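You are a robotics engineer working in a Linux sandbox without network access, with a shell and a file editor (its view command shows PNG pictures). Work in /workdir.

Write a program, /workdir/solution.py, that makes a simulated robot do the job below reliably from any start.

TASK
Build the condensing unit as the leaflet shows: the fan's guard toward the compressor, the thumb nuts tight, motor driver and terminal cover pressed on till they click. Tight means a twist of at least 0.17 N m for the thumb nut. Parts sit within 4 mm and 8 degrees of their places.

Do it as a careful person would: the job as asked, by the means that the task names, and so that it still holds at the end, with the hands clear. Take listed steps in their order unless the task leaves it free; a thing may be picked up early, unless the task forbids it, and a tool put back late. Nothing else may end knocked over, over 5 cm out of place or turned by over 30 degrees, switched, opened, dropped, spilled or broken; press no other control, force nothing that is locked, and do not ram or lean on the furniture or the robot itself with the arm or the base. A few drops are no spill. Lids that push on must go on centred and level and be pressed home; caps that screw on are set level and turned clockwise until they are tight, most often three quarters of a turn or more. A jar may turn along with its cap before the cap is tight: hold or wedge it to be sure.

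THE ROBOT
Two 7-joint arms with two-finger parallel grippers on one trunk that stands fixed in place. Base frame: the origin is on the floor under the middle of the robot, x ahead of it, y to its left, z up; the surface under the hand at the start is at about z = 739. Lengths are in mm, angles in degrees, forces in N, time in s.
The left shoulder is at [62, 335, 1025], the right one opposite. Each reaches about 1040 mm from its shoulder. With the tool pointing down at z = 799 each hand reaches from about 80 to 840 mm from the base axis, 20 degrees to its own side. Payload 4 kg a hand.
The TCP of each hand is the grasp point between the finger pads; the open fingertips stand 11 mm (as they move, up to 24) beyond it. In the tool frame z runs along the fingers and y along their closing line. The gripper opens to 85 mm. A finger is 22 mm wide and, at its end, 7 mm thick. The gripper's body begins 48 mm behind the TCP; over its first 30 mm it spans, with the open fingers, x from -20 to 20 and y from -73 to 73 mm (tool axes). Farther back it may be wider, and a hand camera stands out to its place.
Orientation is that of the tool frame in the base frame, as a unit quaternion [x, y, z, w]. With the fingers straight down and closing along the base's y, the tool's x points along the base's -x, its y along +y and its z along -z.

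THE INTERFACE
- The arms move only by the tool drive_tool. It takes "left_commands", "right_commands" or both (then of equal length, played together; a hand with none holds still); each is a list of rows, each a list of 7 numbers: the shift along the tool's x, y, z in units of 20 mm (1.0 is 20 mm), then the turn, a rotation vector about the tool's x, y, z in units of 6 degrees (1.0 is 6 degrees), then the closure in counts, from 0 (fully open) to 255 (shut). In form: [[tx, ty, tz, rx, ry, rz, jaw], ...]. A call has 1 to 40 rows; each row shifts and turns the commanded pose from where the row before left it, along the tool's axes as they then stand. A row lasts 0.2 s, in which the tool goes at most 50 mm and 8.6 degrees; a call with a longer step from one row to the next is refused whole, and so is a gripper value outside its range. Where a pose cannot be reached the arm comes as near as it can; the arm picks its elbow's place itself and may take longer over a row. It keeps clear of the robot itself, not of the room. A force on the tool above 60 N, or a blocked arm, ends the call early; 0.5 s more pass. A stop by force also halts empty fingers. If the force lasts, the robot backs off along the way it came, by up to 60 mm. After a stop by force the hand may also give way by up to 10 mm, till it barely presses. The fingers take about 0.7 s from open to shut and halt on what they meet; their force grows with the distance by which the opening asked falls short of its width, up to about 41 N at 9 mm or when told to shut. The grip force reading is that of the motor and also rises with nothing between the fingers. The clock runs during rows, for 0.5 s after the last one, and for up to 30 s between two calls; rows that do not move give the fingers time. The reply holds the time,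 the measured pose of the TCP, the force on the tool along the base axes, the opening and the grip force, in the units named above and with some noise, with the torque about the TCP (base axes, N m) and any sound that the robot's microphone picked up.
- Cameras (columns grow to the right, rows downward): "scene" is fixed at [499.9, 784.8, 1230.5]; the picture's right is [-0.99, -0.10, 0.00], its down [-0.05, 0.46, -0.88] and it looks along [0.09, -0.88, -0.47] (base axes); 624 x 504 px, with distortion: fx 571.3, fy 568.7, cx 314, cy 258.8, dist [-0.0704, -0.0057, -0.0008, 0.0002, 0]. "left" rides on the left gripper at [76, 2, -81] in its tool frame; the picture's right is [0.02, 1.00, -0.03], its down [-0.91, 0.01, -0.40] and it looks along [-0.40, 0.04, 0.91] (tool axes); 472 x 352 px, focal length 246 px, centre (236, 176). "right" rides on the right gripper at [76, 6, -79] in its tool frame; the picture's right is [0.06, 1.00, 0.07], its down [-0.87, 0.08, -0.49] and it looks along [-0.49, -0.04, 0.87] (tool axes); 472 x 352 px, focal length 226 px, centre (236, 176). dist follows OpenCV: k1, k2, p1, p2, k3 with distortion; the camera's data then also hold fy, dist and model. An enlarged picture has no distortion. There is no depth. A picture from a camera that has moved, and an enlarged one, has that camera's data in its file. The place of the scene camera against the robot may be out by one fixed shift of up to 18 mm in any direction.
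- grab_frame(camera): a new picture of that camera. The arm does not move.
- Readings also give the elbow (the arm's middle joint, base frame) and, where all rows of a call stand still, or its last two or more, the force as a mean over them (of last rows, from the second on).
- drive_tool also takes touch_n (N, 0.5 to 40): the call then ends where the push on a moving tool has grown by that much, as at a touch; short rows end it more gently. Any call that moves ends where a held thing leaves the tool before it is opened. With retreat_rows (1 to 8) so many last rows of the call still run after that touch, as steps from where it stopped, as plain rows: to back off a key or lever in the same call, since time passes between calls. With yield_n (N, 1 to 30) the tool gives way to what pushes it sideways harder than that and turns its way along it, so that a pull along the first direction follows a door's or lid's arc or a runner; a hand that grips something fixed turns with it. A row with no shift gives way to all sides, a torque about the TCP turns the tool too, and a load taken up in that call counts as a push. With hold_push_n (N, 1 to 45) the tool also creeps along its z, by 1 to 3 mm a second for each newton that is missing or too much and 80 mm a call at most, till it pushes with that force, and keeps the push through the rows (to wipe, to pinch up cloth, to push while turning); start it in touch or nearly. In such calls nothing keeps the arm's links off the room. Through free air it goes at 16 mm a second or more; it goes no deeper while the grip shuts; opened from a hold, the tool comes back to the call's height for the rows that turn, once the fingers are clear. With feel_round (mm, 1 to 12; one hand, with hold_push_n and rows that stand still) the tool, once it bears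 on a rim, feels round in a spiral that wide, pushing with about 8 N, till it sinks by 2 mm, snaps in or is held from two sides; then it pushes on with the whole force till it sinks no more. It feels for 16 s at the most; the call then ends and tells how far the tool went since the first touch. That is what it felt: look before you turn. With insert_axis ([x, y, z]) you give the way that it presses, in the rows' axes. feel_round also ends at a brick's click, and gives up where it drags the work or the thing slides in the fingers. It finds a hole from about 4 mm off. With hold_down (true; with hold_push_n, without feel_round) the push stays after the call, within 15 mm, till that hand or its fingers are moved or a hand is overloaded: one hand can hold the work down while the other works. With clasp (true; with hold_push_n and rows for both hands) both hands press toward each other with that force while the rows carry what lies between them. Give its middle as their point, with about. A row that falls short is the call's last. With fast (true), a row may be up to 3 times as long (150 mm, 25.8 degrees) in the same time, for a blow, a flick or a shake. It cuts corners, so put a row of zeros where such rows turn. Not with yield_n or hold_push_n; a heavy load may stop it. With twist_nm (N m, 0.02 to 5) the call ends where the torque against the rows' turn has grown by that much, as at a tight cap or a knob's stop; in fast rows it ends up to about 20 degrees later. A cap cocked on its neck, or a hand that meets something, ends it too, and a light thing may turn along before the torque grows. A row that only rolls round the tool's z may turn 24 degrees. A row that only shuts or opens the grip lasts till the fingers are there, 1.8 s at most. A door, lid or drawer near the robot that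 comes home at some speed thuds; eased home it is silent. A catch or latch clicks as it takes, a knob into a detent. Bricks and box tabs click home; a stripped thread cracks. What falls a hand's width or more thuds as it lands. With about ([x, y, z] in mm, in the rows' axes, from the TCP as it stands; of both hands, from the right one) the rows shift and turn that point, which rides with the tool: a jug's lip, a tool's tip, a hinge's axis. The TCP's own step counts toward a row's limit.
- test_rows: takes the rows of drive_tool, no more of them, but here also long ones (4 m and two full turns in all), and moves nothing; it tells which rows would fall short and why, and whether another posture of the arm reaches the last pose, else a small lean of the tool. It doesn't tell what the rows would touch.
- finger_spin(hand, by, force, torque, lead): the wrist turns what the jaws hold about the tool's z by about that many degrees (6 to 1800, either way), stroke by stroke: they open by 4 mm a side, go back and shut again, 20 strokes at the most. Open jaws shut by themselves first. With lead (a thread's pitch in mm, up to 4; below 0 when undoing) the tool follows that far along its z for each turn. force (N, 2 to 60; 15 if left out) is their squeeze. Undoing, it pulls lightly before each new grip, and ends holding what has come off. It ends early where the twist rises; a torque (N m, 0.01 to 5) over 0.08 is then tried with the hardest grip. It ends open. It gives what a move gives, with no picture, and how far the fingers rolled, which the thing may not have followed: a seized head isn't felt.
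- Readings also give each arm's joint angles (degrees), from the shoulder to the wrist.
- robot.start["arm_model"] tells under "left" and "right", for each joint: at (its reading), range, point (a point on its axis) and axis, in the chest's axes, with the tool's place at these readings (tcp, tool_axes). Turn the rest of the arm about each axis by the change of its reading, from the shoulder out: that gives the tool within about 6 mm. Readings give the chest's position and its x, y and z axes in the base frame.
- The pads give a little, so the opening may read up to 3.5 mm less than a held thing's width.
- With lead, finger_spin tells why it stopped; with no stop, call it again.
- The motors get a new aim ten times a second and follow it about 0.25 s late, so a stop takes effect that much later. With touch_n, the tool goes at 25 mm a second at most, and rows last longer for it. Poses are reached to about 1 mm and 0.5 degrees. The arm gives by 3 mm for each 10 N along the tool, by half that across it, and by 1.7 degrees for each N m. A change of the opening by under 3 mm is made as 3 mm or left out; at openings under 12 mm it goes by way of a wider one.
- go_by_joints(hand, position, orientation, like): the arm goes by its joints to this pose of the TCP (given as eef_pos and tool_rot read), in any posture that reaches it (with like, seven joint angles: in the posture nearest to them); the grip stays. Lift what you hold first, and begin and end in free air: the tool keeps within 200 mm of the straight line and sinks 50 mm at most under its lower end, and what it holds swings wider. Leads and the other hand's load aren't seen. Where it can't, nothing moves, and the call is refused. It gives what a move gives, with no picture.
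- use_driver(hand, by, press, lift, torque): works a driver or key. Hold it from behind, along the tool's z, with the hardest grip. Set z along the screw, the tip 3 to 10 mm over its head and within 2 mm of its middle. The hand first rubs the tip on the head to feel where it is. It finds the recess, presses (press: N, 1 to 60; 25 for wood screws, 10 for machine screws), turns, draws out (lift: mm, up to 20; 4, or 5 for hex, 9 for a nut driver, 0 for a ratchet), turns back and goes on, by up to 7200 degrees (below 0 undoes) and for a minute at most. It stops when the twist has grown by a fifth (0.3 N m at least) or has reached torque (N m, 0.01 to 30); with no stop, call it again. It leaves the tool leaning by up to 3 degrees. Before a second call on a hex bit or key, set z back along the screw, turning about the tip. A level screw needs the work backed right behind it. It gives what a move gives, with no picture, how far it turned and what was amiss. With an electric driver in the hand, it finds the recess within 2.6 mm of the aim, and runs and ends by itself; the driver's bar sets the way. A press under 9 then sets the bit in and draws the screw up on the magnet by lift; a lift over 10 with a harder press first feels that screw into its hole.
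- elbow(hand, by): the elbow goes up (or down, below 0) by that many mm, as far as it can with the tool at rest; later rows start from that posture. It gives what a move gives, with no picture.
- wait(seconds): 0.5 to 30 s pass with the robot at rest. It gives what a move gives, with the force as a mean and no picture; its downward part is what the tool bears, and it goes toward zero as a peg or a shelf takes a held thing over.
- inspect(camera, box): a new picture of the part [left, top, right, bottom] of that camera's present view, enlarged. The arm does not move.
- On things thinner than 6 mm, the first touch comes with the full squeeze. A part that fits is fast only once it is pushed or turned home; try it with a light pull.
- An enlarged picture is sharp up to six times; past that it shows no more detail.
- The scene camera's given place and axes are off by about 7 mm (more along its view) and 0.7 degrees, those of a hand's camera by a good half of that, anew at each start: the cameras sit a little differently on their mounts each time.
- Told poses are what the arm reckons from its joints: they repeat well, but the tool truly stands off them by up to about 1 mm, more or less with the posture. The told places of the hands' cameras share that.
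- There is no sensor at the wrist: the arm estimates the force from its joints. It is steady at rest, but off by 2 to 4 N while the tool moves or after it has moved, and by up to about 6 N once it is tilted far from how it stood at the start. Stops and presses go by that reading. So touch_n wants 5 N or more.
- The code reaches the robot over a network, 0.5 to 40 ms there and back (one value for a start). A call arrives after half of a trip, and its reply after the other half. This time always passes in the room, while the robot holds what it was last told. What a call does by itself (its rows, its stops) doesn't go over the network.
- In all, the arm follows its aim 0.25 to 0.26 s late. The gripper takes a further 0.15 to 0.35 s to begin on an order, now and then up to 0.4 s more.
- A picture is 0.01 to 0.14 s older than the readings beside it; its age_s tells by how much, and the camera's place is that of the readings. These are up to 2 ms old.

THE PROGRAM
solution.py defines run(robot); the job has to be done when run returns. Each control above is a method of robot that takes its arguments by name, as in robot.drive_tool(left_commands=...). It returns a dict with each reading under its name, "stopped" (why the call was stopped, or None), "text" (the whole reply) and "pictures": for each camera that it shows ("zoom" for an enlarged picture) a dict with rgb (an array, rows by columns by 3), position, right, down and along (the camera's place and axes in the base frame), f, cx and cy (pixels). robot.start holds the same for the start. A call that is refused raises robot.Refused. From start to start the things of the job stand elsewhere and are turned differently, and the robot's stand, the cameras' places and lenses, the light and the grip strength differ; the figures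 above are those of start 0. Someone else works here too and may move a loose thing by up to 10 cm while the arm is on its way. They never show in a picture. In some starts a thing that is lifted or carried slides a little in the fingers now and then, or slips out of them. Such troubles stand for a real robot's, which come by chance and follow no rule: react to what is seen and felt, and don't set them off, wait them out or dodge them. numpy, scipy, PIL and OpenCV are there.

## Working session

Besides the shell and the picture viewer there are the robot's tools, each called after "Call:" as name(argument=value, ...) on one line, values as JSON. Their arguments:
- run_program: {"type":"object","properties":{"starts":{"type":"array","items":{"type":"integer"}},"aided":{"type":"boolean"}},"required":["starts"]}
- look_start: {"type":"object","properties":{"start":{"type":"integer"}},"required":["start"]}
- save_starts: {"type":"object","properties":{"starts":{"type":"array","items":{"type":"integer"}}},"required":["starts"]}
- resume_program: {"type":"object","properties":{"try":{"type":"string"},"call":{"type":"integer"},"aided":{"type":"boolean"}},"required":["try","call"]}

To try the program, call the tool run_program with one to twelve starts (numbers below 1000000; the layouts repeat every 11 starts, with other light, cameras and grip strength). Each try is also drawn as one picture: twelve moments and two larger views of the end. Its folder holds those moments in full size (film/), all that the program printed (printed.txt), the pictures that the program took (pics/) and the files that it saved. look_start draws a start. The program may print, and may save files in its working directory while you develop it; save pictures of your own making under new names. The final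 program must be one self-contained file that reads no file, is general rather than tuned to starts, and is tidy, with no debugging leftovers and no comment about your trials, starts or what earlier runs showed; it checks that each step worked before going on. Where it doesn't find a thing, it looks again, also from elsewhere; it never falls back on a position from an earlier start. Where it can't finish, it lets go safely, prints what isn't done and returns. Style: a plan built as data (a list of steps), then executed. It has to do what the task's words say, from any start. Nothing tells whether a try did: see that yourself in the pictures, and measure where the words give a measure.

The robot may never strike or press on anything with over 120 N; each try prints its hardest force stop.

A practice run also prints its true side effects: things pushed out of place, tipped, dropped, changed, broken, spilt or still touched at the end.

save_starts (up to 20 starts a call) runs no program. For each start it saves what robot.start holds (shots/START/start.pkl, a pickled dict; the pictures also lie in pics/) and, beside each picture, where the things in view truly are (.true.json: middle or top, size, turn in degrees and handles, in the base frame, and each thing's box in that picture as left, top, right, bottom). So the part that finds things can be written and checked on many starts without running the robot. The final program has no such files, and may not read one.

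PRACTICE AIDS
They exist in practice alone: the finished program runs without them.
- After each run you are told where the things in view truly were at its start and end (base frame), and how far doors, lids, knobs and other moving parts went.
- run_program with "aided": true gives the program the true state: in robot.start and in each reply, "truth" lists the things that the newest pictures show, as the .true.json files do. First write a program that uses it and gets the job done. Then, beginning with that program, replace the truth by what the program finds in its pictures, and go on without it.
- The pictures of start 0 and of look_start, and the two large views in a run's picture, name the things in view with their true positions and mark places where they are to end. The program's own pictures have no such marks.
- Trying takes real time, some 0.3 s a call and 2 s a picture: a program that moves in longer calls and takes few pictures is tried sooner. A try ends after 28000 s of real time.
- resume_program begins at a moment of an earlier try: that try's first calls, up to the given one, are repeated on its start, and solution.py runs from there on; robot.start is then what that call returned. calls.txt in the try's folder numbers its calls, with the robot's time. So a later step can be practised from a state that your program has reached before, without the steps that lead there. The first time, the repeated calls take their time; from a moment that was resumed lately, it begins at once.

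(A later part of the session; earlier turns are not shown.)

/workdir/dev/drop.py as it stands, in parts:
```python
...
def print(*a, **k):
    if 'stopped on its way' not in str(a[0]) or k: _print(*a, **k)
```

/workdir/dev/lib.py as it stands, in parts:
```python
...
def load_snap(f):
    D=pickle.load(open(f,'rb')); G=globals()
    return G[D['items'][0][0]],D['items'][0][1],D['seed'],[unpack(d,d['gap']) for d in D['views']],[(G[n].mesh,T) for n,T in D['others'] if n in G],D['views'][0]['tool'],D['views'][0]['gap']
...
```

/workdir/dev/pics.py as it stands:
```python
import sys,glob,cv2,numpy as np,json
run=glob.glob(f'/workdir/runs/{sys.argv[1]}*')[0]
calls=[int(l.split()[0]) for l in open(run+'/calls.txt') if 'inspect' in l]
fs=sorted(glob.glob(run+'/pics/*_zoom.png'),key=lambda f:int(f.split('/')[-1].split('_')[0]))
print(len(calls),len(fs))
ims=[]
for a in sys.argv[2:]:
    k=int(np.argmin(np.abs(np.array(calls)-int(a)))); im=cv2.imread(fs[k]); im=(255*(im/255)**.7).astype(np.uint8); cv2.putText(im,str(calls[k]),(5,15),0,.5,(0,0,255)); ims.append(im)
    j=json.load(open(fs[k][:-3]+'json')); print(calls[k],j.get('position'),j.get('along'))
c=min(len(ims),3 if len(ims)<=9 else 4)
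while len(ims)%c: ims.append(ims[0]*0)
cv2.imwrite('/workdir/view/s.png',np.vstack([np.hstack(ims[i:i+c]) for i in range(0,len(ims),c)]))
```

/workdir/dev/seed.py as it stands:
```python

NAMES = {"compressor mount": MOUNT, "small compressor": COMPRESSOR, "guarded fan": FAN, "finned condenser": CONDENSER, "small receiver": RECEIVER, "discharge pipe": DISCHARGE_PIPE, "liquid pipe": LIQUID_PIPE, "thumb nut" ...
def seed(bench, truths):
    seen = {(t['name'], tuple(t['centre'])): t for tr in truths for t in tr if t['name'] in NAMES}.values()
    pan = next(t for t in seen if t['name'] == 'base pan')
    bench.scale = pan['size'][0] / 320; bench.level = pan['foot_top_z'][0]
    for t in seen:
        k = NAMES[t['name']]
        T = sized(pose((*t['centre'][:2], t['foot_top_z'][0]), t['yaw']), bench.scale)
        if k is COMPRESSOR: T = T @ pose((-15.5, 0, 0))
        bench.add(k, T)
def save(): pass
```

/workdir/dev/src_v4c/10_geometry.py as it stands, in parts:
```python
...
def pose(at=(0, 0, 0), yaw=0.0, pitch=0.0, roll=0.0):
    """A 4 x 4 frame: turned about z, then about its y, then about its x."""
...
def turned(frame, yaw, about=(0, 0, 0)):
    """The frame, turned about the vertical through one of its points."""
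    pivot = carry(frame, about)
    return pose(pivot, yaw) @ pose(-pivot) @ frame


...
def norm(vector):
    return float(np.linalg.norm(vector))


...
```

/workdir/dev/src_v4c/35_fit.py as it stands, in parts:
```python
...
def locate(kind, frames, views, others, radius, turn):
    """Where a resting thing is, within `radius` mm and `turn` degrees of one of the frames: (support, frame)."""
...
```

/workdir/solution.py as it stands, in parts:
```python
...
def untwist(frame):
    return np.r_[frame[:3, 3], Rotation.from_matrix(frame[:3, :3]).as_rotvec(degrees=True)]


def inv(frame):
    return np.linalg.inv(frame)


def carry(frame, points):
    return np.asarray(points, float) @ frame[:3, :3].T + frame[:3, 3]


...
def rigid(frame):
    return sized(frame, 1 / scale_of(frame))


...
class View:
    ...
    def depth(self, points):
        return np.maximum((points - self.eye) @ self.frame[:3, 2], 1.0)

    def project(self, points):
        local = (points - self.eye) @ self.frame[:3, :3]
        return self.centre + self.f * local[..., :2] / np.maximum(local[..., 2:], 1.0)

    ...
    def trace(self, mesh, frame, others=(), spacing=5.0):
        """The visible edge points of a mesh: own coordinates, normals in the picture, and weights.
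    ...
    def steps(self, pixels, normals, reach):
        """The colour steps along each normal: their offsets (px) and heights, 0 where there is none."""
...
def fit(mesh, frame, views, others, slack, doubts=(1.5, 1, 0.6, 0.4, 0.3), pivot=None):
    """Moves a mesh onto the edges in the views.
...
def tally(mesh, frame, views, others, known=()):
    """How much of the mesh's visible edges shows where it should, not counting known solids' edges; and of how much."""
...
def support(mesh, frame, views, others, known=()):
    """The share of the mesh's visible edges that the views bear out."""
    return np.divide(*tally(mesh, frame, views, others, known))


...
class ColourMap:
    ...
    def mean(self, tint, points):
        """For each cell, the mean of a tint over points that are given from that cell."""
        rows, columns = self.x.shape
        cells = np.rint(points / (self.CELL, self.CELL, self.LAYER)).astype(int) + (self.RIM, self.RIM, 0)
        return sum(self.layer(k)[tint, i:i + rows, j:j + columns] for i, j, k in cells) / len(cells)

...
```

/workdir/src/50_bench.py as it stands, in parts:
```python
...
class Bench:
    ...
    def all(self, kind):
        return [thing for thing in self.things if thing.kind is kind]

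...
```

Call:
run_program(starts=[336,337,338,339,340,341,342,343,344,345])

```text
start 336: the program ran to its end; ended at 1400 s after 565 calls; force stops 0; side effects: none; picture: runs/047_start336/film.png
truly, at the start (base frame, mm): compressor mount middle [658.0, -324.0, 750.0], turned -98.0 degrees; compressor mount middle [553.0, -303.0, 750.0], turned -69.0 degrees; compressor mount middle [592.0, -364.0, 750.0], turned -77.0 degrees; small compressor middle [761.0, -356.0, 799.0], turned -104.0 degrees; guarded fan middle [775.0, 130.0, 788.0], turned -99.0 degrees; finned condenser middle [712.0, 325.0, 813.0], turned 86.0 degrees; small receiver middle [776.0, 258.0, 813.0], turned -69.0 degrees; discharge pipe middle [717.0, 389.0, 769.0], turned 176.0 degrees; liquid pipe middle [653.0, 263.0, 770.0], turned 176.0 degrees; thumb nut middle [514.0, -210.0, 750.0], turned -73.0 degrees; thumb nut middle [484.0, -299.0, 750.0], turned -102.0 degrees; thumb nut middle [523.0, -384.0, 750.0], turned -120.0 degrees; terminal cover middle [474.0, -412.0, 751.0], turned -74.0 degrees; motor driver middle [666.0, -496.0, 767.0], turned -33.0 degrees; base pan middle [720.0, -90.0, 763.0], turned -103.0 degrees; parts board middle [712.0, 321.0, 749.0], turned -94.0 degrees
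truly, at the end (base frame, mm): compressor mount middle [746.0, -155.0, 761.0], turned -75.0 degrees; compressor mount middle [665.0, -224.0, 761.0], turned -61.0 degrees; compressor mount middle [646.0, -118.0, 761.0], turned -69.0 degrees; small compressor middle [681.0, -180.0, 826.0], turned -110.0 degrees; guarded fan middle [741.0, -22.0, 800.0], turned -110.0 degrees; finned condenser middle [751.0, 9.0, 819.0], turned 70.0 degrees; small receiver middle [639.0, -43.0, 819.0], turned -39.0 degrees; discharge pipe middle [754.0, -82.0, 895.0], turned -127.0 degrees; liquid pipe middle [666.0, -7.0, 896.0], turned -128.0 degrees; thumb nut middle [746.0, -155.0, 781.0], turned -125.0 degrees; thumb nut middle [664.0, -224.0, 781.0], turned 83.0 degrees; thumb nut middle [645.0, -118.0, 781.0], turned -62.0 degrees; terminal cover middle [677.0, -174.0, 862.0], turned -12.0 degrees; motor driver middle [585.0, -166.0, 779.0], turned 70.0 degrees; parts board middle [712.0, 321.0, 749.0], turned -94.0 degrees
The condensing unit is built.

start 337: the program ran to its end; ended at 1805 s after 610 calls; force stops 0; side effects: none; picture: runs/047_start337/film.png
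truly, at the start (base frame, mm): compressor mount middle [631.0, -245.0, 754.0], turned -86.0 degrees; compressor mount middle [602.0, -32.0, 754.0], turned -126.0 degrees; compressor mount middle [627.0, -74.0, 754.0], turned -73.0 degrees; small compressor middle [833.0, -124.0, 806.0], turned -54.0 degrees; guarded fan middle [705.0, 345.0, 795.0], turned -74.0 degrees; finned condenser middle [678.0, 525.0, 822.0], turned 75.0 degrees; small receiver middle [730.0, 442.0, 822.0], turned 102.0 degrees; discharge pipe middle [696.0, 591.0, 775.0], turned 165.0 degrees; liquid pipe middle [602.0, 473.0, 776.0], turned 165.0 degrees; thumb nut middle [534.0, -83.0, 754.0], turned -78.0 degrees; thumb nut middle [716.0, -78.0, 754.0], turned -119.0 degrees; thumb nut middle [620.0, -146.0, 754.0], turned -81.0 degrees; terminal cover middle [723.0, -275.0, 755.0], turned -118.0 degrees; motor driver middle [824.0, -271.0, 772.0], turned 10.0 degrees; base pan middle [730.0, 138.0, 769.0], turned -83.0 degrees
truly, at the end (base frame, mm): compressor mount middle [589.0, 87.0, 767.0], turned -60.0 degrees; compressor mount middle [704.0, 67.0, 767.0], turned -125.0 degrees; compressor mount middle [630.0, -21.0, 767.0], turned -103.0 degrees; small compressor middle [637.0, 28.0, 836.0], turned -100.0 degrees; guarded fan middle [671.0, 204.0, 808.0], turned -100.0 degrees; finned condenser middle [677.0, 241.0, 828.0], turned 80.0 degrees; small receiver middle [569.0, 165.0, 828.0], turned 43.0 degrees; discharge pipe middle [697.0, 144.0, 910.0], turned -117.0 degrees; liquid pipe middle [592.0, 208.0, 911.0], turned -118.0 degrees; thumb nut middle [629.0, -22.0, 788.0], turned 53.0 degrees; thumb nut middle [703.0, 66.0, 788.0], turned 0.0 degrees; thumb nut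 middle [589.0, 86.0, 788.0], turned -119.0 degrees; terminal cover middle [632.0, 34.0, 874.0], turned -73.0 degrees; motor driver middle [535.0, 25.0, 785.0], turned 80.0 degrees; parts board middle [677.0, 521.0, 753.0], turned -105.0 degrees
The condensing unit is built.

start 338: the program ran to its end; ended at 1427 s after 579 calls; force stops 0; side effects: none; picture: runs/047_start338/film.png
truly, at the start (base frame, mm): compressor mount middle [503.0, -256.0, 741.0], turned -84.0 degrees; compressor mount middle [598.0, -221.0, 741.0], turned -120.0 degrees; compressor mount middle [532.0, -225.0, 741.0], turned -137.0 degrees; small compressor middle [757.0, -272.0, 787.0], turned -85.0 degrees; guarded fan middle [792.0, 213.0, 777.0], turned -94.0 degrees; finned condenser middle [716.0, 393.0, 801.0], turned 55.0 degrees; small receiver middle [735.0, 307.0, 801.0], turned 66.0 degrees; liquid pipe middle [638.0, 372.0, 760.0], turned 145.0 degrees; thumb nut middle [538.0, -140.0, 741.0], turned -62.0 degrees; thumb nut middle [546.0, -301.0, 741.0], turned -88.0 degrees; thumb nut middle [743.0, -176.0, 741.0], turned -103.0 degrees; terminal cover middle [617.0, -399.0, 742.0], turned -119.0 degrees; motor driver middle [721.0, -391.0, 757.0], turned -15.0 degrees; base pan middle [728.0, 14.0, 754.0], turned -94.0 degrees; parts board middle [714.0, 390.0, 740.0], turned -125.0 degrees
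truly, at the end (base frame, mm): compressor mount middle [615.0, -11.0, 752.0], turned -88.0 degrees; compressor mount middle [708.0, -51.0, 752.0], turned -75.0 degrees; compressor mount middle [627.0, -112.0, 752.0], turned -171.0 degrees; small compressor middle [645.0, -71.0, 814.0], turned -113.0 degrees; guarded fan middle [708.0, 75.0, 788.0], turned -113.0 degrees; finned condenser middle [721.0, 105.0, 806.0], turned 67.0 degrees; small receiver middle [612.0, 61.0, 806.0], turned 6.0 degrees; discharge pipe middle [718.0, 18.0, 878.0], turned -130.0 degrees; liquid pipe middle [640.0, 93.0, 880.0], turned -130.0 degrees; thumb nut middle [627.0, -112.0, 771.0], turned 159.0 degrees; thumb nut middle [614.0, -11.0, 771.0], turned -120.0 degrees; thumb nut middle [708.0, -51.0, 771.0], turned 112.0 degrees; terminal cover middle [641.0, -65.0, 847.0], turned -73.0 degrees; motor driver middle [555.0, -53.0, 768.0], turned 68.0 degrees; parts board middle [714.0, 390.0, 740.0], turned -125.0 degrees
The condensing unit is built.

start 339: the program ran to its end; ended at 1584 s after 633 calls; force stops 0; side effects: none; picture: runs/047_start339/film.png
truly, at the start (base frame, mm): compressor mount middle [484.0, 213.0, 746.0], turned -57.0 degrees; compressor mount middle [588.0, 276.0, 746.0], turned -17.0 degrees; compressor mount middle [544.0, 156.0, 746.0], turned -70.0 degrees; small compressor middle [783.0, 341.0, 795.0], turned -60.0 degrees; guarded fan middle [393.0, 640.0, 784.0], turned -45.0 degrees; finned condenser middle [385.0, 845.0, 809.0], turned 127.0 degrees; small receiver middle [477.0, 836.0, 809.0], turned -141.0 degrees; discharge pipe middle [346.0, 896.0, 765.0], turned -143.0 degrees; liquid pipe middle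 [380.0, 758.0, 766.0], turned -143.0 degrees; thumb nut middle [695.0, 234.0, 746.0], turned -38.0 degrees; thumb nut middle [605.0, 189.0, 746.0], turned -88.0 degrees; thumb nut middle [606.0, 99.0, 746.0], turned -54.0 degrees; terminal cover middle [652.0, 52.0, 747.0], turned -37.0 degrees; motor driver middle [883.0, 279.0, 763.0], turned 27.0 degrees; base pan middle [523.0, 436.0, 759.0], turned -13.0 degrees; parts board middle [387.0, 841.0, 745.0], turned -53.0 degrees
truly, at the end (base frame, mm): compressor mount middle [664.0, 424.0, 758.0], turned -31.0 degrees; compressor mount middle [585.0, 497.0, 758.0], turned -40.0 degrees; compressor mount middle [561.0, 391.0, 758.0], turned -70.0 degrees; small compressor middle [618.0, 434.0, 823.0], turned -13.0 degrees; guarded fan middle [454.0, 473.0, 796.0], turned -13.0 degrees; finned condenser middle [420.0, 480.0, 815.0], turned 167.0 degrees; small receiver middle [487.0, 374.0, 815.0], turned -146.0 degrees; discharge pipe middle [512.0, 494.0, 892.0], turned 150.0 degrees; liquid pipe middle [447.0, 398.0, 893.0], turned 150.0 degrees; thumb nut middle [585.0, 497.0, 778.0], turned -41.0 degrees; thumb nut middle [665.0, 423.0, 778.0], turned 137.0 degrees; thumb nut middle [561.0, 391.0, 778.0], turned -158.0 degrees; terminal cover middle [613.0, 429.0, 859.0], turned -37.0 degrees; motor driver middle [617.0, 337.0, 775.0], turned 168.0 degrees; base pan middle [523.0, 436.0, 759.0], turned -13.0 degrees
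Trouble with 'set thumb nut 2': the thumb nut has slipped.
Trouble with 'set the receiver': the left arm was stopped on its way.
The condensing unit is built.

start 340: the program ran to its end; ended at 1871 s after 651 calls; force stops 0; side effects: none; picture: runs/047_start340/film.png
truly, at the start (base frame, mm): compressor mount middle [501.0, -182.0, 749.0], turned -94.0 degrees; compressor mount middle [563.0, -372.0, 749.0], turned -94.0 degrees; compressor mount middle [574.0, -415.0, 749.0], turned -78.0 degrees; small compressor middle [695.0, -446.0, 800.0], turned -108.0 degrees; guarded fan middle [738.0, 82.0, 789.0], turned -107.0 degrees; finned condenser middle [726.0, 243.0, 815.0], turned 86.0 degrees; small receiver middle [794.0, 172.0, 815.0], turned 78.0 degrees; discharge pipe middle [731.0, 311.0, 769.0], turned 176.0 degrees; liquid pipe middle [663.0, 177.0, 770.0], turned 176.0 degrees; thumb nut middle [484.0, -534.0, 749.0], turned -130.0 degrees; thumb nut middle [455.0, -356.0, 749.0], turned -78.0 degrees; thumb nut middle [533.0, -437.0, 749.0], turned -99.0 degrees; terminal cover middle [547.0, -309.0, 750.0], turned -129.0 degrees; motor driver middle [610.0, -556.0, 767.0], turned -21.0 degrees
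truly, at the end (base frame, mm): compressor mount middle [667.0, -186.0, 761.0], turned -95.0 degrees; compressor mount middle [763.0, -249.0, 761.0], turned -36.0 degrees; small compressor middle [688.0, -258.0, 830.0], turned -124.0 degrees; guarded fan middle [789.0, -112.0, 802.0], turned -124.0 degrees; finned condenser middle [809.0, -81.0, 822.0], turned 57.0 degrees; small receiver middle [680.0, -106.0, 822.0], turned 107.0 degrees; discharge pipe middle [788.0, -176.0, 902.0], turned -141.0 degrees; liquid pipe middle [718.0, -76.0, 903.0], turned -142.0 degrees; thumb nut middle [668.0, -186.0, 782.0], turned -96.0 degrees; thumb nut middle [762.0, -249.0, 782.0], turned -162.0 degrees; terminal cover middle [686.0, -251.0, 867.0], turned -114.0 degrees; motor driver middle [594.0, -219.0, 779.0], turned 56.0 degrees
The condensing unit is built.

start 341: the program ran to its end; ended at 1957 s after 781 calls; force stops 0; side effects: none; picture: runs/047_start341/film.png
truly, at the start (base frame, mm): compressor mount middle [553.0, -300.0, 746.0], turned -79.0 degrees; compressor mount middle [604.0, -345.0, 746.0], turned -85.0 degrees; compressor mount middle [514.0, -421.0, 746.0], turned -91.0 degrees; small compressor middle [696.0, -388.0, 792.0], turned -118.0 degrees; guarded fan middle [699.0, 115.0, 782.0], turned -120.0 degrees; finned condenser middle [689.0, 255.0, 806.0], turned 88.0 degrees; small receiver middle [751.0, 195.0, 806.0], turned -68.0 degrees; discharge pipe middle [691.0, 315.0, 764.0], turned 178.0 degrees; liquid pipe middle [636.0, 195.0, 765.0], turned 178.0 degrees; thumb nut middle [481.0, -259.0, 746.0], turned -94.0 degrees; thumb nut middle [607.0, -547.0, 746.0], turned -70.0 degrees; thumb nut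 middle [555.0, -381.0, 746.0], turned -90.0 degrees; terminal cover middle [498.0, -304.0, 747.0], turned -121.0 degrees; motor driver middle [707.0, -522.0, 762.0], turned -25.0 degrees; parts board middle [689.0, 251.0, 746.0], turned -92.0 degrees; base pan middle [742.0, -101.0, 759.0], turned -80.0 degrees
truly, at the end (base frame, mm): compressor mount middle [693.0, -240.0, 758.0], turned -77.0 degrees; compressor mount middle [747.0, -155.0, 758.0], turned -38.0 degrees; compressor mount middle [645.0, -151.0, 758.0], turned -71.0 degrees; small compressor middle [694.0, -197.0, 819.0], turned -93.0 degrees; guarded fan middle [703.0, -39.0, 793.0], turned -92.0 degrees; finned condenser middle [705.0, -6.0, 811.0], turned 87.0 degrees; small receiver middle [618.0, -85.0, 811.0], turned -52.0 degrees; discharge pipe middle [733.0, -89.0, 883.0], turned 70.0 degrees; liquid pipe middle [634.0, -45.0, 884.0], turned 70.0 degrees; thumb nut middle [747.0, -155.0, 776.0], turned -121.0 degrees; thumb nut middle [646.0, -151.0, 776.0], turned -155.0 degrees; thumb nut middle [692.0, -240.0, 776.0], turned 93.0 degrees; terminal cover middle [689.0, -192.0, 852.0], turned -61.0 degrees; motor driver middle [605.0, -210.0, 774.0], turned 87.0 degrees
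Trouble with 'set thumb nut 2': the base pan is not where it was.
Trouble with 'set thumb nut 2': the base pan is not where it was.
Trouble with 'set thumb nut 2': the base pan is not where it was.
Trouble with 'set thumb nut 2': the base pan is not where it was.
Trouble with 'set thumb nut 2': the base pan is not where it was.
The condensing unit is built.

start 342: the program ran to its end; ended at 1690 s after 636 calls; force stops 0; side effects: none; picture: runs/047_start342/film.png
truly, at the start (base frame, mm): compressor mount middle [699.0, -69.0, 742.0], turned -41.0 degrees; compressor mount middle [750.0, -162.0, 742.0], turned -111.0 degrees; compressor mount middle [611.0, -159.0, 742.0], turned -110.0 degrees; small compressor middle [879.0, -108.0, 791.0], turned -62.0 degrees; guarded fan middle [653.0, 343.0, 781.0], turned -78.0 degrees; finned condenser middle [606.0, 511.0, 806.0], turned 89.0 degrees; small receiver middle [674.0, 448.0, 806.0], turned -68.0 degrees; discharge pipe middle [608.0, 575.0, 762.0], turned 179.0 degrees; liquid pipe middle [550.0, 446.0, 763.0], turned 179.0 degrees; thumb nut middle [685.0, -131.0, 742.0], turned -90.0 degrees; thumb nut middle [556.0, -6.0, 742.0], turned -91.0 degrees; thumb nut middle [627.0, -247.0, 742.0], turned -97.0 degrees; terminal cover middle [697.0, -214.0, 743.0], turned -95.0 degrees; motor driver middle [929.0, -252.0, 759.0], turned 13.0 degrees; base pan middle [766.0, 165.0, 756.0], turned -127.0 degrees; parts board middle [606.0, 507.0, 742.0], turned -91.0 degrees
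truly, at the end (base frame, mm): compressor mount middle [731.0, 101.0, 754.0], turned -32.0 degrees; compressor mount middle [627.0, 74.0, 754.0], turned -104.0 degrees; compressor mount middle [654.0, 178.0, 754.0], turned -79.0 degrees; small compressor middle [660.0, 107.0, 819.0], turned -135.0 degrees; guarded fan middle [780.0, 224.0, 793.0], turned -135.0 degrees; finned condenser middle [805.0, 249.0, 812.0], turned 45.0 degrees; small receiver middle [681.0, 250.0, 812.0], turned -126.0 degrees; discharge pipe middle [768.0, 165.0, 888.0], turned -153.0 degrees; liquid pipe middle [722.0, 271.0, 889.0], turned -153.0 degrees; thumb nut middle [626.0, 74.0, 774.0], turned -146.0 degrees; thumb nut middle [730.0, 102.0, 774.0], turned -136.0 degrees; thumb nut middle [654.0, 178.0, 774.0], turned -156.0 degrees; terminal cover middle [659.0, 115.0, 855.0], turned -95.0 degrees; motor driver middle [580.0, 161.0, 772.0], turned 44.0 degrees; parts board middle [606.0, 507.0, 742.0], turned -91.0 degrees
The condensing unit is built.

start 343: the program ran to its end; ended at 1506 s after 592 calls; force stops 0; side effects: none; picture: runs/047_start343/film.png
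truly, at the start (base frame, mm): compressor mount middle [600.0, -98.0, 743.0], turned -90.0 degrees; compressor mount middle [643.0, -213.0, 743.0], turned -92.0 degrees; compressor mount middle [650.0, -422.0, 743.0], turned -136.0 degrees; small compressor middle [763.0, -293.0, 791.0], turned -72.0 degrees; guarded fan middle [848.0, 171.0, 780.0], turned -76.0 degrees; finned condenser middle [652.0, 307.0, 805.0], turned 84.0 degrees; small receiver middle [712.0, 240.0, 805.0], turned 63.0 degrees; discharge pipe middle [659.0, 370.0, 762.0], turned 174.0 degrees; liquid pipe middle [592.0, 248.0, 763.0], turned 174.0 degrees; thumb nut middle [538.0, -136.0, 743.0], turned -56.0 degrees; thumb nut middle [523.0, -239.0, 743.0], turned -75.0 degrees; thumb nut middle [483.0, -389.0, 743.0], turned -126.0 degrees; terminal cover middle [606.0, -403.0, 744.0], turned -89.0 degrees; motor driver middle [780.0, -428.0, 760.0], turned 15.0 degrees; parts board middle [652.0, 304.0, 743.0], turned -96.0 degrees; base pan middle [764.0, -47.0, 756.0], turned -82.0 degrees
truly, at the end (base frame, mm): compressor mount middle [623.0, -115.0, 755.0], turned -133.0 degrees; compressor mount middle [706.0, -48.0, 755.0], turned -76.0 degrees; compressor mount middle [607.0, -10.0, 755.0], turned -121.0 degrees; small compressor middle [639.0, -71.0, 818.0], turned -112.0 degrees; guarded fan middle [702.0, 81.0, 792.0], turned -111.0 degrees; finned condenser middle [715.0, 112.0, 811.0], turned 68.0 degrees; small receiver middle [603.0, 64.0, 811.0], turned 77.0 degrees; discharge pipe middle [714.0, 22.0, 885.0], turned -129.0 degrees; liquid pipe middle [632.0, 98.0, 886.0], turned -129.0 degrees; thumb nut middle [705.0, -49.0, 774.0], turned -54.0 degrees; thumb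 nut middle [623.0, -114.0, 774.0], turned 4.0 degrees; thumb nut middle [607.0, -10.0, 774.0], turned 70.0 degrees; terminal cover middle [636.0, -65.0, 853.0], turned -30.0 degrees; motor driver middle [547.0, -55.0, 772.0], turned 68.0 degrees; parts board middle [652.0, 304.0, 743.0], turned -96.0 degrees
The condensing unit is built.

start 344: the program ran to its end; ended at 1742 s after 680 calls; force stops 0; side effects: none; picture: runs/047_start344/film.png
truly, at the start (base frame, mm): compressor mount middle [569.0, 12.0, 753.0], turned -56.0 degrees; compressor mount middle [632.0, -164.0, 753.0], turned -92.0 degrees; compressor mount middle [679.0, -150.0, 753.0], turned -51.0 degrees; small compressor middle [828.0, -114.0, 799.0], turned -91.0 degrees; guarded fan middle [666.0, 349.0, 789.0], turned -96.0 degrees; finned condenser middle [677.0, 495.0, 812.0], turned 79.0 degrees; small receiver middle [728.0, 427.0, 812.0], turned 65.0 degrees; discharge pipe middle [688.0, 554.0, 771.0], turned 169.0 degrees; liquid pipe middle [615.0, 445.0, 772.0], turned 169.0 degrees; thumb nut middle [540.0, -52.0, 753.0], turned -64.0 degrees; thumb nut middle [580.0, -51.0, 753.0], turned -62.0 degrees; thumb nut middle [556.0, -150.0, 753.0], turned -48.0 degrees; terminal cover middle [691.0, -195.0, 754.0], turned -91.0 degrees; motor driver middle [903.0, -262.0, 769.0], turned -37.0 degrees
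truly, at the end (base frame, mm): compressor mount middle [726.0, 101.0, 764.0], turned -48.0 degrees; compressor mount middle [625.0, 93.0, 764.0], turned -75.0 degrees; small compressor middle [679.0, 54.0, 825.0], turned -86.0 degrees; guarded fan middle [670.0, 210.0, 800.0], turned -86.0 degrees; finned condenser middle [668.0, 242.0, 817.0], turned 94.0 degrees; small receiver middle [592.0, 155.0, 817.0], turned -9.0 degrees; discharge pipe middle [704.0, 165.0, 888.0], turned 76.0 degrees; liquid pipe middle [602.0, 196.0, 889.0], turned 77.0 degrees; thumb nut middle [725.0, 101.0, 783.0], turned -133.0 degrees; thumb nut middle [626.0, 93.0, 783.0], turned -120.0 degrees; terminal cover middle [673.0, 58.0, 857.0], turned -43.0 degrees; motor driver middle [593.0, 31.0, 780.0], turned 94.0 degrees; parts board middle [676.0, 492.0, 753.0], turned -101.0 degrees
Trouble with 'set the compressor': the compressor has slipped.
Trouble with 'set the liquid pipe': the liquid pipe has slipped.
The condensing unit is built.

start 345: the program ran to its end; ended at 1637 s after 603 calls; force stops 0; side effects: none; picture: runs/047_start345/film.png
truly, at the start (base frame, mm): compressor mount middle [554.0, -301.0, 745.0], turned -58.0 degrees; compressor mount middle [534.0, -137.0, 745.0], turned -71.0 degrees; compressor mount middle [606.0, -256.0, 745.0], turned -89.0 degrees; small compressor middle [775.0, -236.0, 795.0], turned -80.0 degrees; guarded fan middle [671.0, 231.0, 784.0], turned -95.0 degrees; finned condenser middle [710.0, 373.0, 810.0], turned 89.0 degrees; small receiver middle [778.0, 307.0, 810.0], turned 67.0 degrees; discharge pipe middle [711.0, 438.0, 765.0], turned 179.0 degrees; liquid pipe middle [651.0, 306.0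, 766.0], turned 179.0 degrees; thumb nut middle [583.0, -209.0, 745.0], turned -94.0 degrees; thumb nut middle [537.0, -248.0, 745.0], turned -114.0 degrees; thumb nut middle [577.0, -104.0, 745.0], turned -105.0 degrees; terminal cover middle [635.0, -414.0, 746.0], turned -101.0 degrees; motor driver middle [764.0, -341.0, 762.0], turned 10.0 degrees
truly, at the end (base frame, mm): compressor mount middle [603.0, -42.0, 757.0], turned -15.0 degrees; compressor mount middle [713.0, -59.0, 757.0], turned -146.0 degrees; compressor mount middle [643.0, -145.0, 757.0], turned -106.0 degrees; small compressor middle [650.0, -97.0, 824.0], turned -100.0 degrees; guarded fan middle [681.0, 73.0, 796.0], turned -99.0 degrees; finned condenser middle [687.0, 107.0, 816.0], turned 80.0 degrees; small receiver middle [583.0, 34.0, 816.0], turned 83.0 degrees; discharge pipe middle [706.0, 16.0, 894.0], turned -117.0 degrees; liquid pipe middle [605.0, 75.0, 895.0], turned -118.0 degrees; thumb nut middle [713.0, -60.0, 778.0], turned -56.0 degrees; thumb nut middle [604.0, -41.0, 778.0], turned -28.0 degrees; thumb nut middle [642.0, -145.0, 778.0], turned 121.0 degrees; terminal cover middle [645.0, -91.0, 860.0], turned -41.0 degrees; motor driver middle [552.0, -101.0, 775.0], turned 81.0 degrees; parts board middle [709.0, 368.0, 744.0], turned -91.0 degrees
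The condensing unit is built.
```

```bash
cd /workdir && sed -n 150,235p runs/047_start341/calls.txt | awk '{printf "%s:%s:%s ", $1,int($2),substr($4,1,1)}'; echo; ls runs/044_start256/snaps | grep -i "pan" ; cat dev/lib.py | cut -c1-240; grep -n "DEV" src/50_bench.py | cut -c1-260; grep -h "base pan" runs/044_start256/dev.txt | cut -c1-170
```

```text
150:345:d 151:345:i 152:351:d 153:351:i 154:353:d 155:354:d 156:356:d 157:358:d 158:358:i 159:364:d 160:364:i 161:365:i 162:367:d 163:368:d 164:369:d 165:371:d 166:371:i 167:377:d 168:377:i 169:379:d 170:381:d 171:382:d 172:384:d 173:384:i 174:391:d 175:391:i 176:391:i 177:393:d 178:398:d 179:399:d 180:402:d 181:403:d 182:405:d 183:411:d 184:411:i 185:415:d 186:415:i 187:419:d 188:419:i 189:424:d 190:424:i 191:429:d 192:429:i 193:434:d 194:434:i 195:453:d 196:454:d 197:457:g 198:462:d 199:463:i 200:464:d 201:466:d 202:467:d 203:469:d 204:469:i 205:475:d 206:475:i 207:475:i 208:477:d 209:482:d 210:483:d 211:486:d 212:487:d 213:489:d 214:495:d 215:495:i 216:499:d 217:499:i 218:503:d 219:503:i 220:508:d 221:508:i 222:513:d 223:513:i 224:518:d 225:518:i 226:537:d 227:542:d 228:543:i 229:544:d 230:546:d 231:547:d 232:549:d 233:549:i 234:555:d 235:555:i 
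003_34_pan.png
022_84_base_pan.png
027_100_base_pan.png
032_115_base_pan.png
035_132_base_pan.png
037_142_base_pan.png
041_154_base_pan.png
046_170_base_pan.png
051_185_base_pan.png
052_193_base_pan.png
060_221_base_pan.png
065_236_base_pan.png
import pickle, json, inspect, sys, glob, os, time
for f in sorted(glob.glob('/workdir/src/*.py')): exec(compile(open(f).read(),f,'exec'))
np.set_printoptions(precision=2,suppress=True,linewidth=200)
def sheet(ims,cols=3):
    ims=list(ims)
    while len(ims)%cols: ims.append(ims[0]*0)
    return np.vstack([np.hstack(ims[i:i+cols]) for i in range(0,len(ims),cols)])
def overlay(v,items,others=(),text='',gain=1):
    im=np.clip(255*(v.rgb[:,:,::-1]/255)**(1/gain),0,255).astype(np.uint8).copy()
    for mesh,T in items:
        loc,n,rim=v.trace(mesh,T,others,3)
        for p,r in zip(v.project(carry(T,loc)),rim):
            im[int(round(p[1])),int(round(p[0]))]=(255,0,255) if r>.5 else (0,200,0)
    cv2.putText(im,text,(5,15),0,0.5,(0,0,255),1)
    return im
def shift2d(v,mesh,T,others,mm):
    loc,n,rim=v.trace(mesh,T,others)
    P=carry(T,loc); px=v.project(P); k=v.f/v.depth(P).mean()
    b=np.round(np.arctan2(n[:,1],n[:,0])/(np.pi/8)).astype(int)%8
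    c=np.zeros(2)
    for R,st in [(mm*k,3),(4,1)]:
        M=v.edge_map(st+1)
        g=np.arange(-R,R+.1,st); G=np.stack(np.meshgrid(g,g),-1).reshape(-1,2)+c
        q=np.clip(np.round(px[None]+G[:,None]).astype(int),0,v.size-1)
        sc=(M[b[None],q[...,1],q[...,0]]*np.where(rim,1,.5)).mean(1); c=G[sc.argmax()]
    return c
def T_of(p,q):
    T=pose(p); T[:3,:3]=Rotation.from_quat(q).as_matrix(); return T
def rectify(v,T,ua,va,ur,vr,k,st=10,off=(0,0,0),gain=1.):
    U,W=np.meshgrid(np.arange(ur[0],ur[1],1/k),np.arange(vr[0],vr[1],np.sign(vr[1]-vr[0])/k))
    P=np.zeros(U.shape+(3,))+off; P[...,ua]=U; P[...,va]=W
    im=cv2.remap(v.rgb,v.project(carry(T,P)).astype(np.float32),None,cv2.INTER_CUBIC)
    im=(255*(np.clip(im[:,:,::-1],0,255)/255)**(1/gain)).astype(np.uint8).copy()
    for a in range(-400,400,st):
        for b in range(-400,400,st):
            x,y=int(round((a-ur[0])*k)),int(round((b-vr[0])*k*np.sign(vr[1]-vr[0])))
            cv2.circle(im,(x,y),1,(0,255,255) if a and b else (0,0,255),-1)
        if a%(2*st)==0:
            cv2.putText(im,str(a),(int((a-ur[0])*k)-8,10),0,.35,(255,0,0)); cv2.putText(im,str(a),(0,int((a-vr[0])*k*np.sign(vr[1]-vr[0]))+3),0,.35,(255,0,0))
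    return im
def unpack(d,gap=85,pads=True,C=np.eye(4)):
    v=View.__new__(View); v.frame=d['frame']@C; v.f=d['f']; v.centre=d['centre']; v.rgb=cv2.imdecode(d['png'],1).astype(np.float32); v.size=np.array(v.rgb.shape[1::-1]); v.maps={}
    v.covers=[(fingers_mesh(gap,pads),d['tool'])]; return v
exec(open('/workdir/dev/seed.py').read().split('def save')[0])
class FakeRobot:
    def __init__(s,n): s.start=pickle.load(open(f'/workdir/shots/{n%11}/start.pkl','rb'))
    def grab_frame(s,camera): return s.start
def load_survey(n,run='018'):
    D=pickle.load(open(f'/workdir/runs/{run}_start{n}/survey.pkl','rb'))
    b=Bench(FakeRobot(n)); seed(b,D['truth'])
    cf=f'/workdir/dev/cal_{run}_{n}.pkl'
    if not os.path.exists(cf):
        for a in b.arms:
            a.mount,a.gap=D['mount'][a.name]; a.calibrate([unpack(d,pads=False) for d in D['pads'][a.name]])
        pickle.dump({a.name:a.correction for a in b.arms},open(cf,'wb'))
    C=pickle.load(open(cf,'rb'))
    return b,[unpack(d,C=C[a]) for a,d in D['wide']],[(k,T,unpack(d,C=C[a])) for a,k,T,d in D['zoom']]
def load_snap(f):
    D=pickle.load(open(f,'rb')); G=globals()
    return G[D['items'][0][0]],D['items'][0][1],D['seed'],[unpack(d,d['gap']) for d in D['views']],[(G[n].mesh,T) for n,T in D['others'] if n in G],D['views'][0]['tool'],D['views'][0]['gap']
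def snaps_of(pat):
    for p in sorted(glob.glob(pat)): yield p.split('/')[-3]+' '+os.path.basename(p)[:-4], load_snap(os.path.dirname(p)+'/'+os.path.basename(p)[:3]+'.pkl')
def load_state(run,call):
    global STATE
    STATE=pickle.load(open(f'/workdir/runs/{run}/states/{call}.pkl','rb')); STATE=('x',*STATE[1:])
    if len(STATE)==5: STATE=(*STATE[:3],[],STATE[3],[(*a,None,np.eye(4))[:4] for a in STATE[4]])
    b=Bench(FakeRobot(int(run.split('start')[1]))); resume(b); return b
161:        dev("sight", thing.kind.name, frame[:3, 3], heading(frame[:, 0]), "moved", untwist(inv(rigid(thing.frame)) @ rigid(frame)), "support", share)  # DEV
162:        snap(thing.kind.name, views, [(thing.kind.mesh, frame)], others, thing.frame)  # DEV
183:            dev("in hand", thing.kind.name, untwist(inv(pivot) @ frame @ inv(thing.frame) @ pivot), "support", share, "slid" if slid[0] > share + 0.06 else "", untwist(inv(pivot) @ slid[1] @ inv(thing.frame) @ pivot), slid[0])  # DEV
193:            dev("in hand, rolled", slid[0], untwist(inv(pivot) @ slid[1] @ inv(thing.frame) @ pivot))  # DEV
195:        snap("held " + thing.kind.name, views, [(mesh, frame)], others, thing.frame)  # DEV
[2] == find the base pan and the parts 1
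[31]   colour base pan [685. 135. 739.] 0.82 0.82
[84] sight base pan [684.29 140.23 746.76] -79.56 moved [-0.29  0.15 -0.    0.    0.   -0.02] support 0.81
[100] sight base pan [684.8  139.64 746.76] -79.62 moved [ 0.67  0.4   0.    0.   -0.   -0.06] support 0.93
[115] sight base pan [684.6  140.08 746.76] -79.59 moved [-0.47 -0.12  0.    0.   -0.    0.02] support 0.87
[132] sight base pan [671.54 140.14 746.76] -82.64 moved [-0.51 21.7  -0.    0.    0.    2.84] support 0.76
[142] sight base pan [650.09 144.35 746.76] -84.81 moved [-0.02  2.11 -0.   -0.   -0.   -0.16] support 0.75
[154] sight base pan [650.84 143.29 746.76] -85.03 moved [ 1.12  0.65 -0.    0.   -0.   -0.23] support 0.77
[170] sight base pan [649.17 144.58 746.76] -85.05 moved [-1.43 -1.55  0.   -0.    0.   -0.01] support 0.8
[185] sight base pan [649.95 143.5  746.76] -84.63 moved [ 1.15  0.69 -0.    0.    0.    0.42] support 0.55
[185] TROUBLE the base pan is not where it was
[193] sight base pan [650.   144.34 746.76] -84.81 moved [ 0.31  0.81 -0.   -0.   -0.    0.23] support 0.8
[221] sight base pan [650.81 142.5  746.76] -85.12 moved [ 1.91  0.65 -0.    0.    0.   -0.31] support 0.62
[236] sight base pan [650.26 143.39 746.76] -84.99 moved [-0.93 -0.47 -0.   -0.   -0.    0.13] support 0.8
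```

```bash
cd /workdir && cmp solution.py dev/final_v6.py && echo "solution = v6"; python3 dev/pics.py 047_start341 161 176 207 > /dev/null; cat > dev/pan1.py <<'EOF'
exec(open('/workdir/dev/lib.py').read())
ims=[]
for n in (46,51,60):
    kind,T,seed_,views,others,tool,gap=load_snap(f'runs/044_start256/snaps/{n:03d}.pkl')
    v=views[0]
    im=np.clip(v.rgb[:,:,::-1],0,255).astype(np.uint8).copy()
    local,normals,w=v.trace(kind.mesh,T,others,4)
    P=carry(T,local);px=v.project(P);zoom=v.f/v.depth(P)
    off,h=v.steps(px,normals,5)
    shown=((np.abs(off)<0.6+0.3*zoom[:,None])&(h>11)).any(1)
    for p,s in zip(px,shown): cv2.circle(im,tuple(int(round(x)) for x in p),1,(0,200,0) if s else (0,0,255),-1)
    print(n,tally(kind.mesh,T,views,others),zoom.mean())
    F=fit(kind.mesh,T,views,others,(2,2,2,1,1,1,0),(1.5,1,.8,.5,.3))
    print('   free',support(kind.mesh,F,views,others),untwist(inv(rigid(T))@rigid(F)))
    ims.append(im)
cv2.imwrite('view/s.png',np.vstack([cv2.imread('view/s.png'),np.hstack(ims)]))
EOF
python3 dev/pan1.py; grep -h "sight base pan" runs/0[34]*/dev.txt | awk '{print $NF}' | sort -n | awk '{a[NR]=$1} END{print NR; for(i=1;i<=40;i++) printf "%s ",a[i]; print "median",a[int(NR/2)]}'
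```

```text
solution = v6
46 (np.float64(273.99296108222916), np.float64(342.31700341599196)) 1.25599498815556
   free 0.8110285533311735 [ 0.04  0.08 -0.01 -0.04  0.26 -0.13]
51 (np.float64(195.95469619840927), np.float64(358.7802436840121)) 1.8049887415669503
   free 0.667493841475407 [-0.54  0.38 -1.34  0.18 -0.25 -0.36]
60 (np.float64(215.3692016317016), np.float64(349.280124198718)) 1.826699693993014
   free 0.6795245806904793 [-1.08 -0.61 -1.09  0.3  -0.21  0.19]
856
0.24 0.39 0.49 0.5 0.55 0.59 0.59 0.59 0.6 0.61 0.61 0.62 0.64 0.65 0.65 0.65 0.65 0.66 0.66 0.66 0.67 0.67 0.67 0.67 0.67 0.68 0.68 0.68 0.68 0.68 0.68 0.68 0.68 0.68 0.68 0.69 0.69 0.69 0.69 0.69 median 0.78
```

View /workdir/view/s.png

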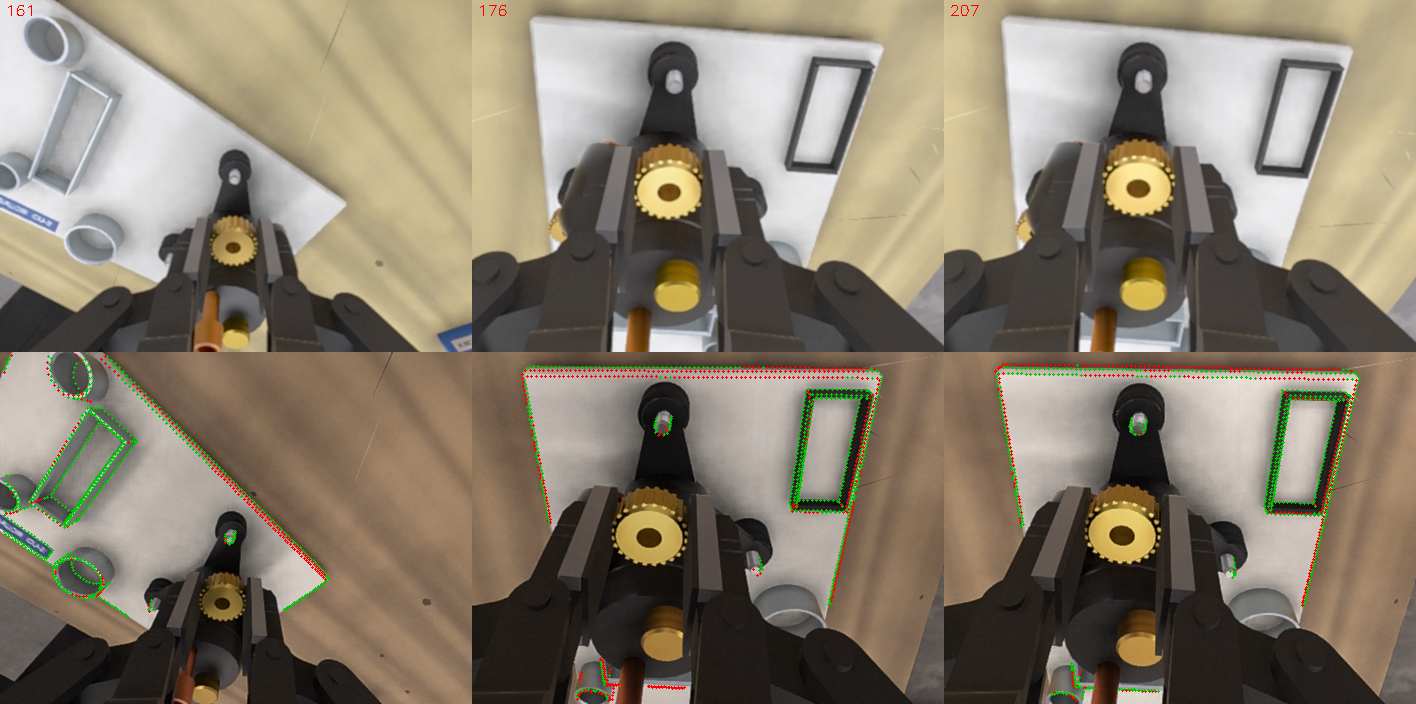

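```bash
cd /workdir && grep -H "sight base pan" runs/0[34]*/dev.txt | awk '$NF<0.63' | cut -c6-170; cat > dev/pan2.py <<'EOF'
exec(open('/workdir/dev/lib.py').read())
rng=np.random.default_rng(int(sys.argv[1]))
fs=sorted(glob.glob('runs/044*/snaps/*base_pan.png'))[int(sys.argv[1])::2]
out=[];t0=time.time()
for rep in range(6):
  for p in fs:
    if time.time()-t0>240: break
    f=os.path.dirname(p)+'/'+os.path.basename(p)[:3]+'.pkl'
    try: kind,T,seed_,views,others,tool,gap=load_snap(f)
    except Exception: continue
    d=rng.uniform(10,30) if rep%2 else rng.uniform(30,100); a=rng.uniform(0,360)
    S=pose(carry(pose(yaw=a),(d,0,0)))@turned(T,rng.choice([0,rng.normal(0,5)]))
    C=S@inv(T)
    oth=[(m,C@F if (np.abs(carry(inv(T),F[:3,3]))[:2]<(160,100)).all() and norm(F[:3,3]-tool[:3,3])>30 else F) for m,F in others]
    s,F=locate(kind,[S],views,oth,7,2)
    out.append((s,norm((F-T)[:3,3]),d))
out=np.array(out); bad=out[out[:,1]>3]
print(len(out),len(bad),'wrong fits; top supports (support, error, displacement):'); print(bad[np.argsort(-bad[:,0])[:10]].round(2).tolist())
print({t:int((bad[:,0]>t).sum()) for t in (.4,.45,.5,.55)})
EOF
export OMP_NUM_THREADS=1 OPENBLAS_NUM_THREADS=1; python3 dev/pan2.py 0 & python3 dev/pan2.py 1; wait
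```

```text
032_start201/dev.txt:[309] sight base pan [657.6  133.02 746.22] -88.3 moved [ 2.74 -6.65  0.    0.    0.   -2.83] support 0.59
032_start201/dev.txt:[389] sight base pan [642.07 140.54 746.22] -90.49 moved [-2.79 -8.13  0.    0.    0.   -0.77] support 0.49
033_start205/dev.txt:[298] sight base pan [644.44 133.78 745.49] -99.33 moved [-1.69 -8.08  0.   -0.   -0.   -2.17] support 0.39
033_start205/dev.txt:[495] sight base pan [621.06 140.06 745.49] -108.16 moved [-0.48 -7.66  0.   -0.    0.   -2.41] support 0.5
033_start208/dev.txt:[212] sight base pan [ 727.7  -166.05  740.85] -123.16 moved [ 0.31 -0.42 -0.    0.    0.    0.26] support 0.59
038_start220/dev.txt:[247] sight base pan [ 661.22 -122.05  738.97] -95.47 moved [ 0.87 -7.14 -0.   -0.    0.   -0.51] support 0.59
041_start231/dev.txt:[945] sight base pan [ 673.47 -105.36  738.92] -91.86 moved [-2.03 -6.55 -0.   -0.    0.    1.15] support 0.24
041_start239/dev.txt:[868] sight base pan [664.58  17.25 733.31] -112.75 moved [ 0.47  0.89 -0.    0.   -0.    0.03] support 0.6
044_start251/dev.txt:[281] sight base pan [522.84 435.1  737.63] -12.2 moved [-0.64 -1.98 -0.    0.   -0.    0.39] support 0.61
044_start256/dev.txt:[185] sight base pan [649.95 143.5  746.76] -84.63 moved [ 1.15  0.69 -0.    0.    0.    0.42] support 0.55
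044_start256/dev.txt:[221] sight base pan [650.81 142.5  746.76] -85.12 moved [ 1.91  0.65 -0.    0.    0.   -0.31] support 0.62
044_start258/dev.txt:[214] sight base pan [666.06  -2.15 744.63] -109.34 moved [-0.6  -0.96  0.   -0.   -0.    0.01] support 0.61
336 326 wrong fits; top supports (support, error, displacement):
[[0.65, 5.59, 11.87], [0.54, 25.77, 29.01], [0.53, 4.11, 11.04], [0.53, 31.93, 38.33], [0.52, 10.93, 18.02], [0.51, 27.82, 23.79], [0.5, 3.22, 11.56], [0.5, 9.11, 13.56], [0.49, 13.56, 15.75], [0.48, 3.56, 11.5]]
{0.4: 33, 0.45: 16, 0.5: 6, 0.55: 1}
342 338 wrong fits; top supports (support, error, displacement):
[[0.62, 4.55, 11.47], [0.58, 3.51, 10.69], [0.54, 3.72, 11.9], [0.53, 7.51, 12.55], [0.52, 6.37, 10.68], [0.5, 9.5, 15.48], [0.49, 4.98, 12.71], [0.48, 12.59, 17.89], [0.46, 5.7, 12.73], [0.45, 12.49, 17.83]]
{0.4: 26, 0.45: 9, 0.5: 5, 0.55: 2}
```

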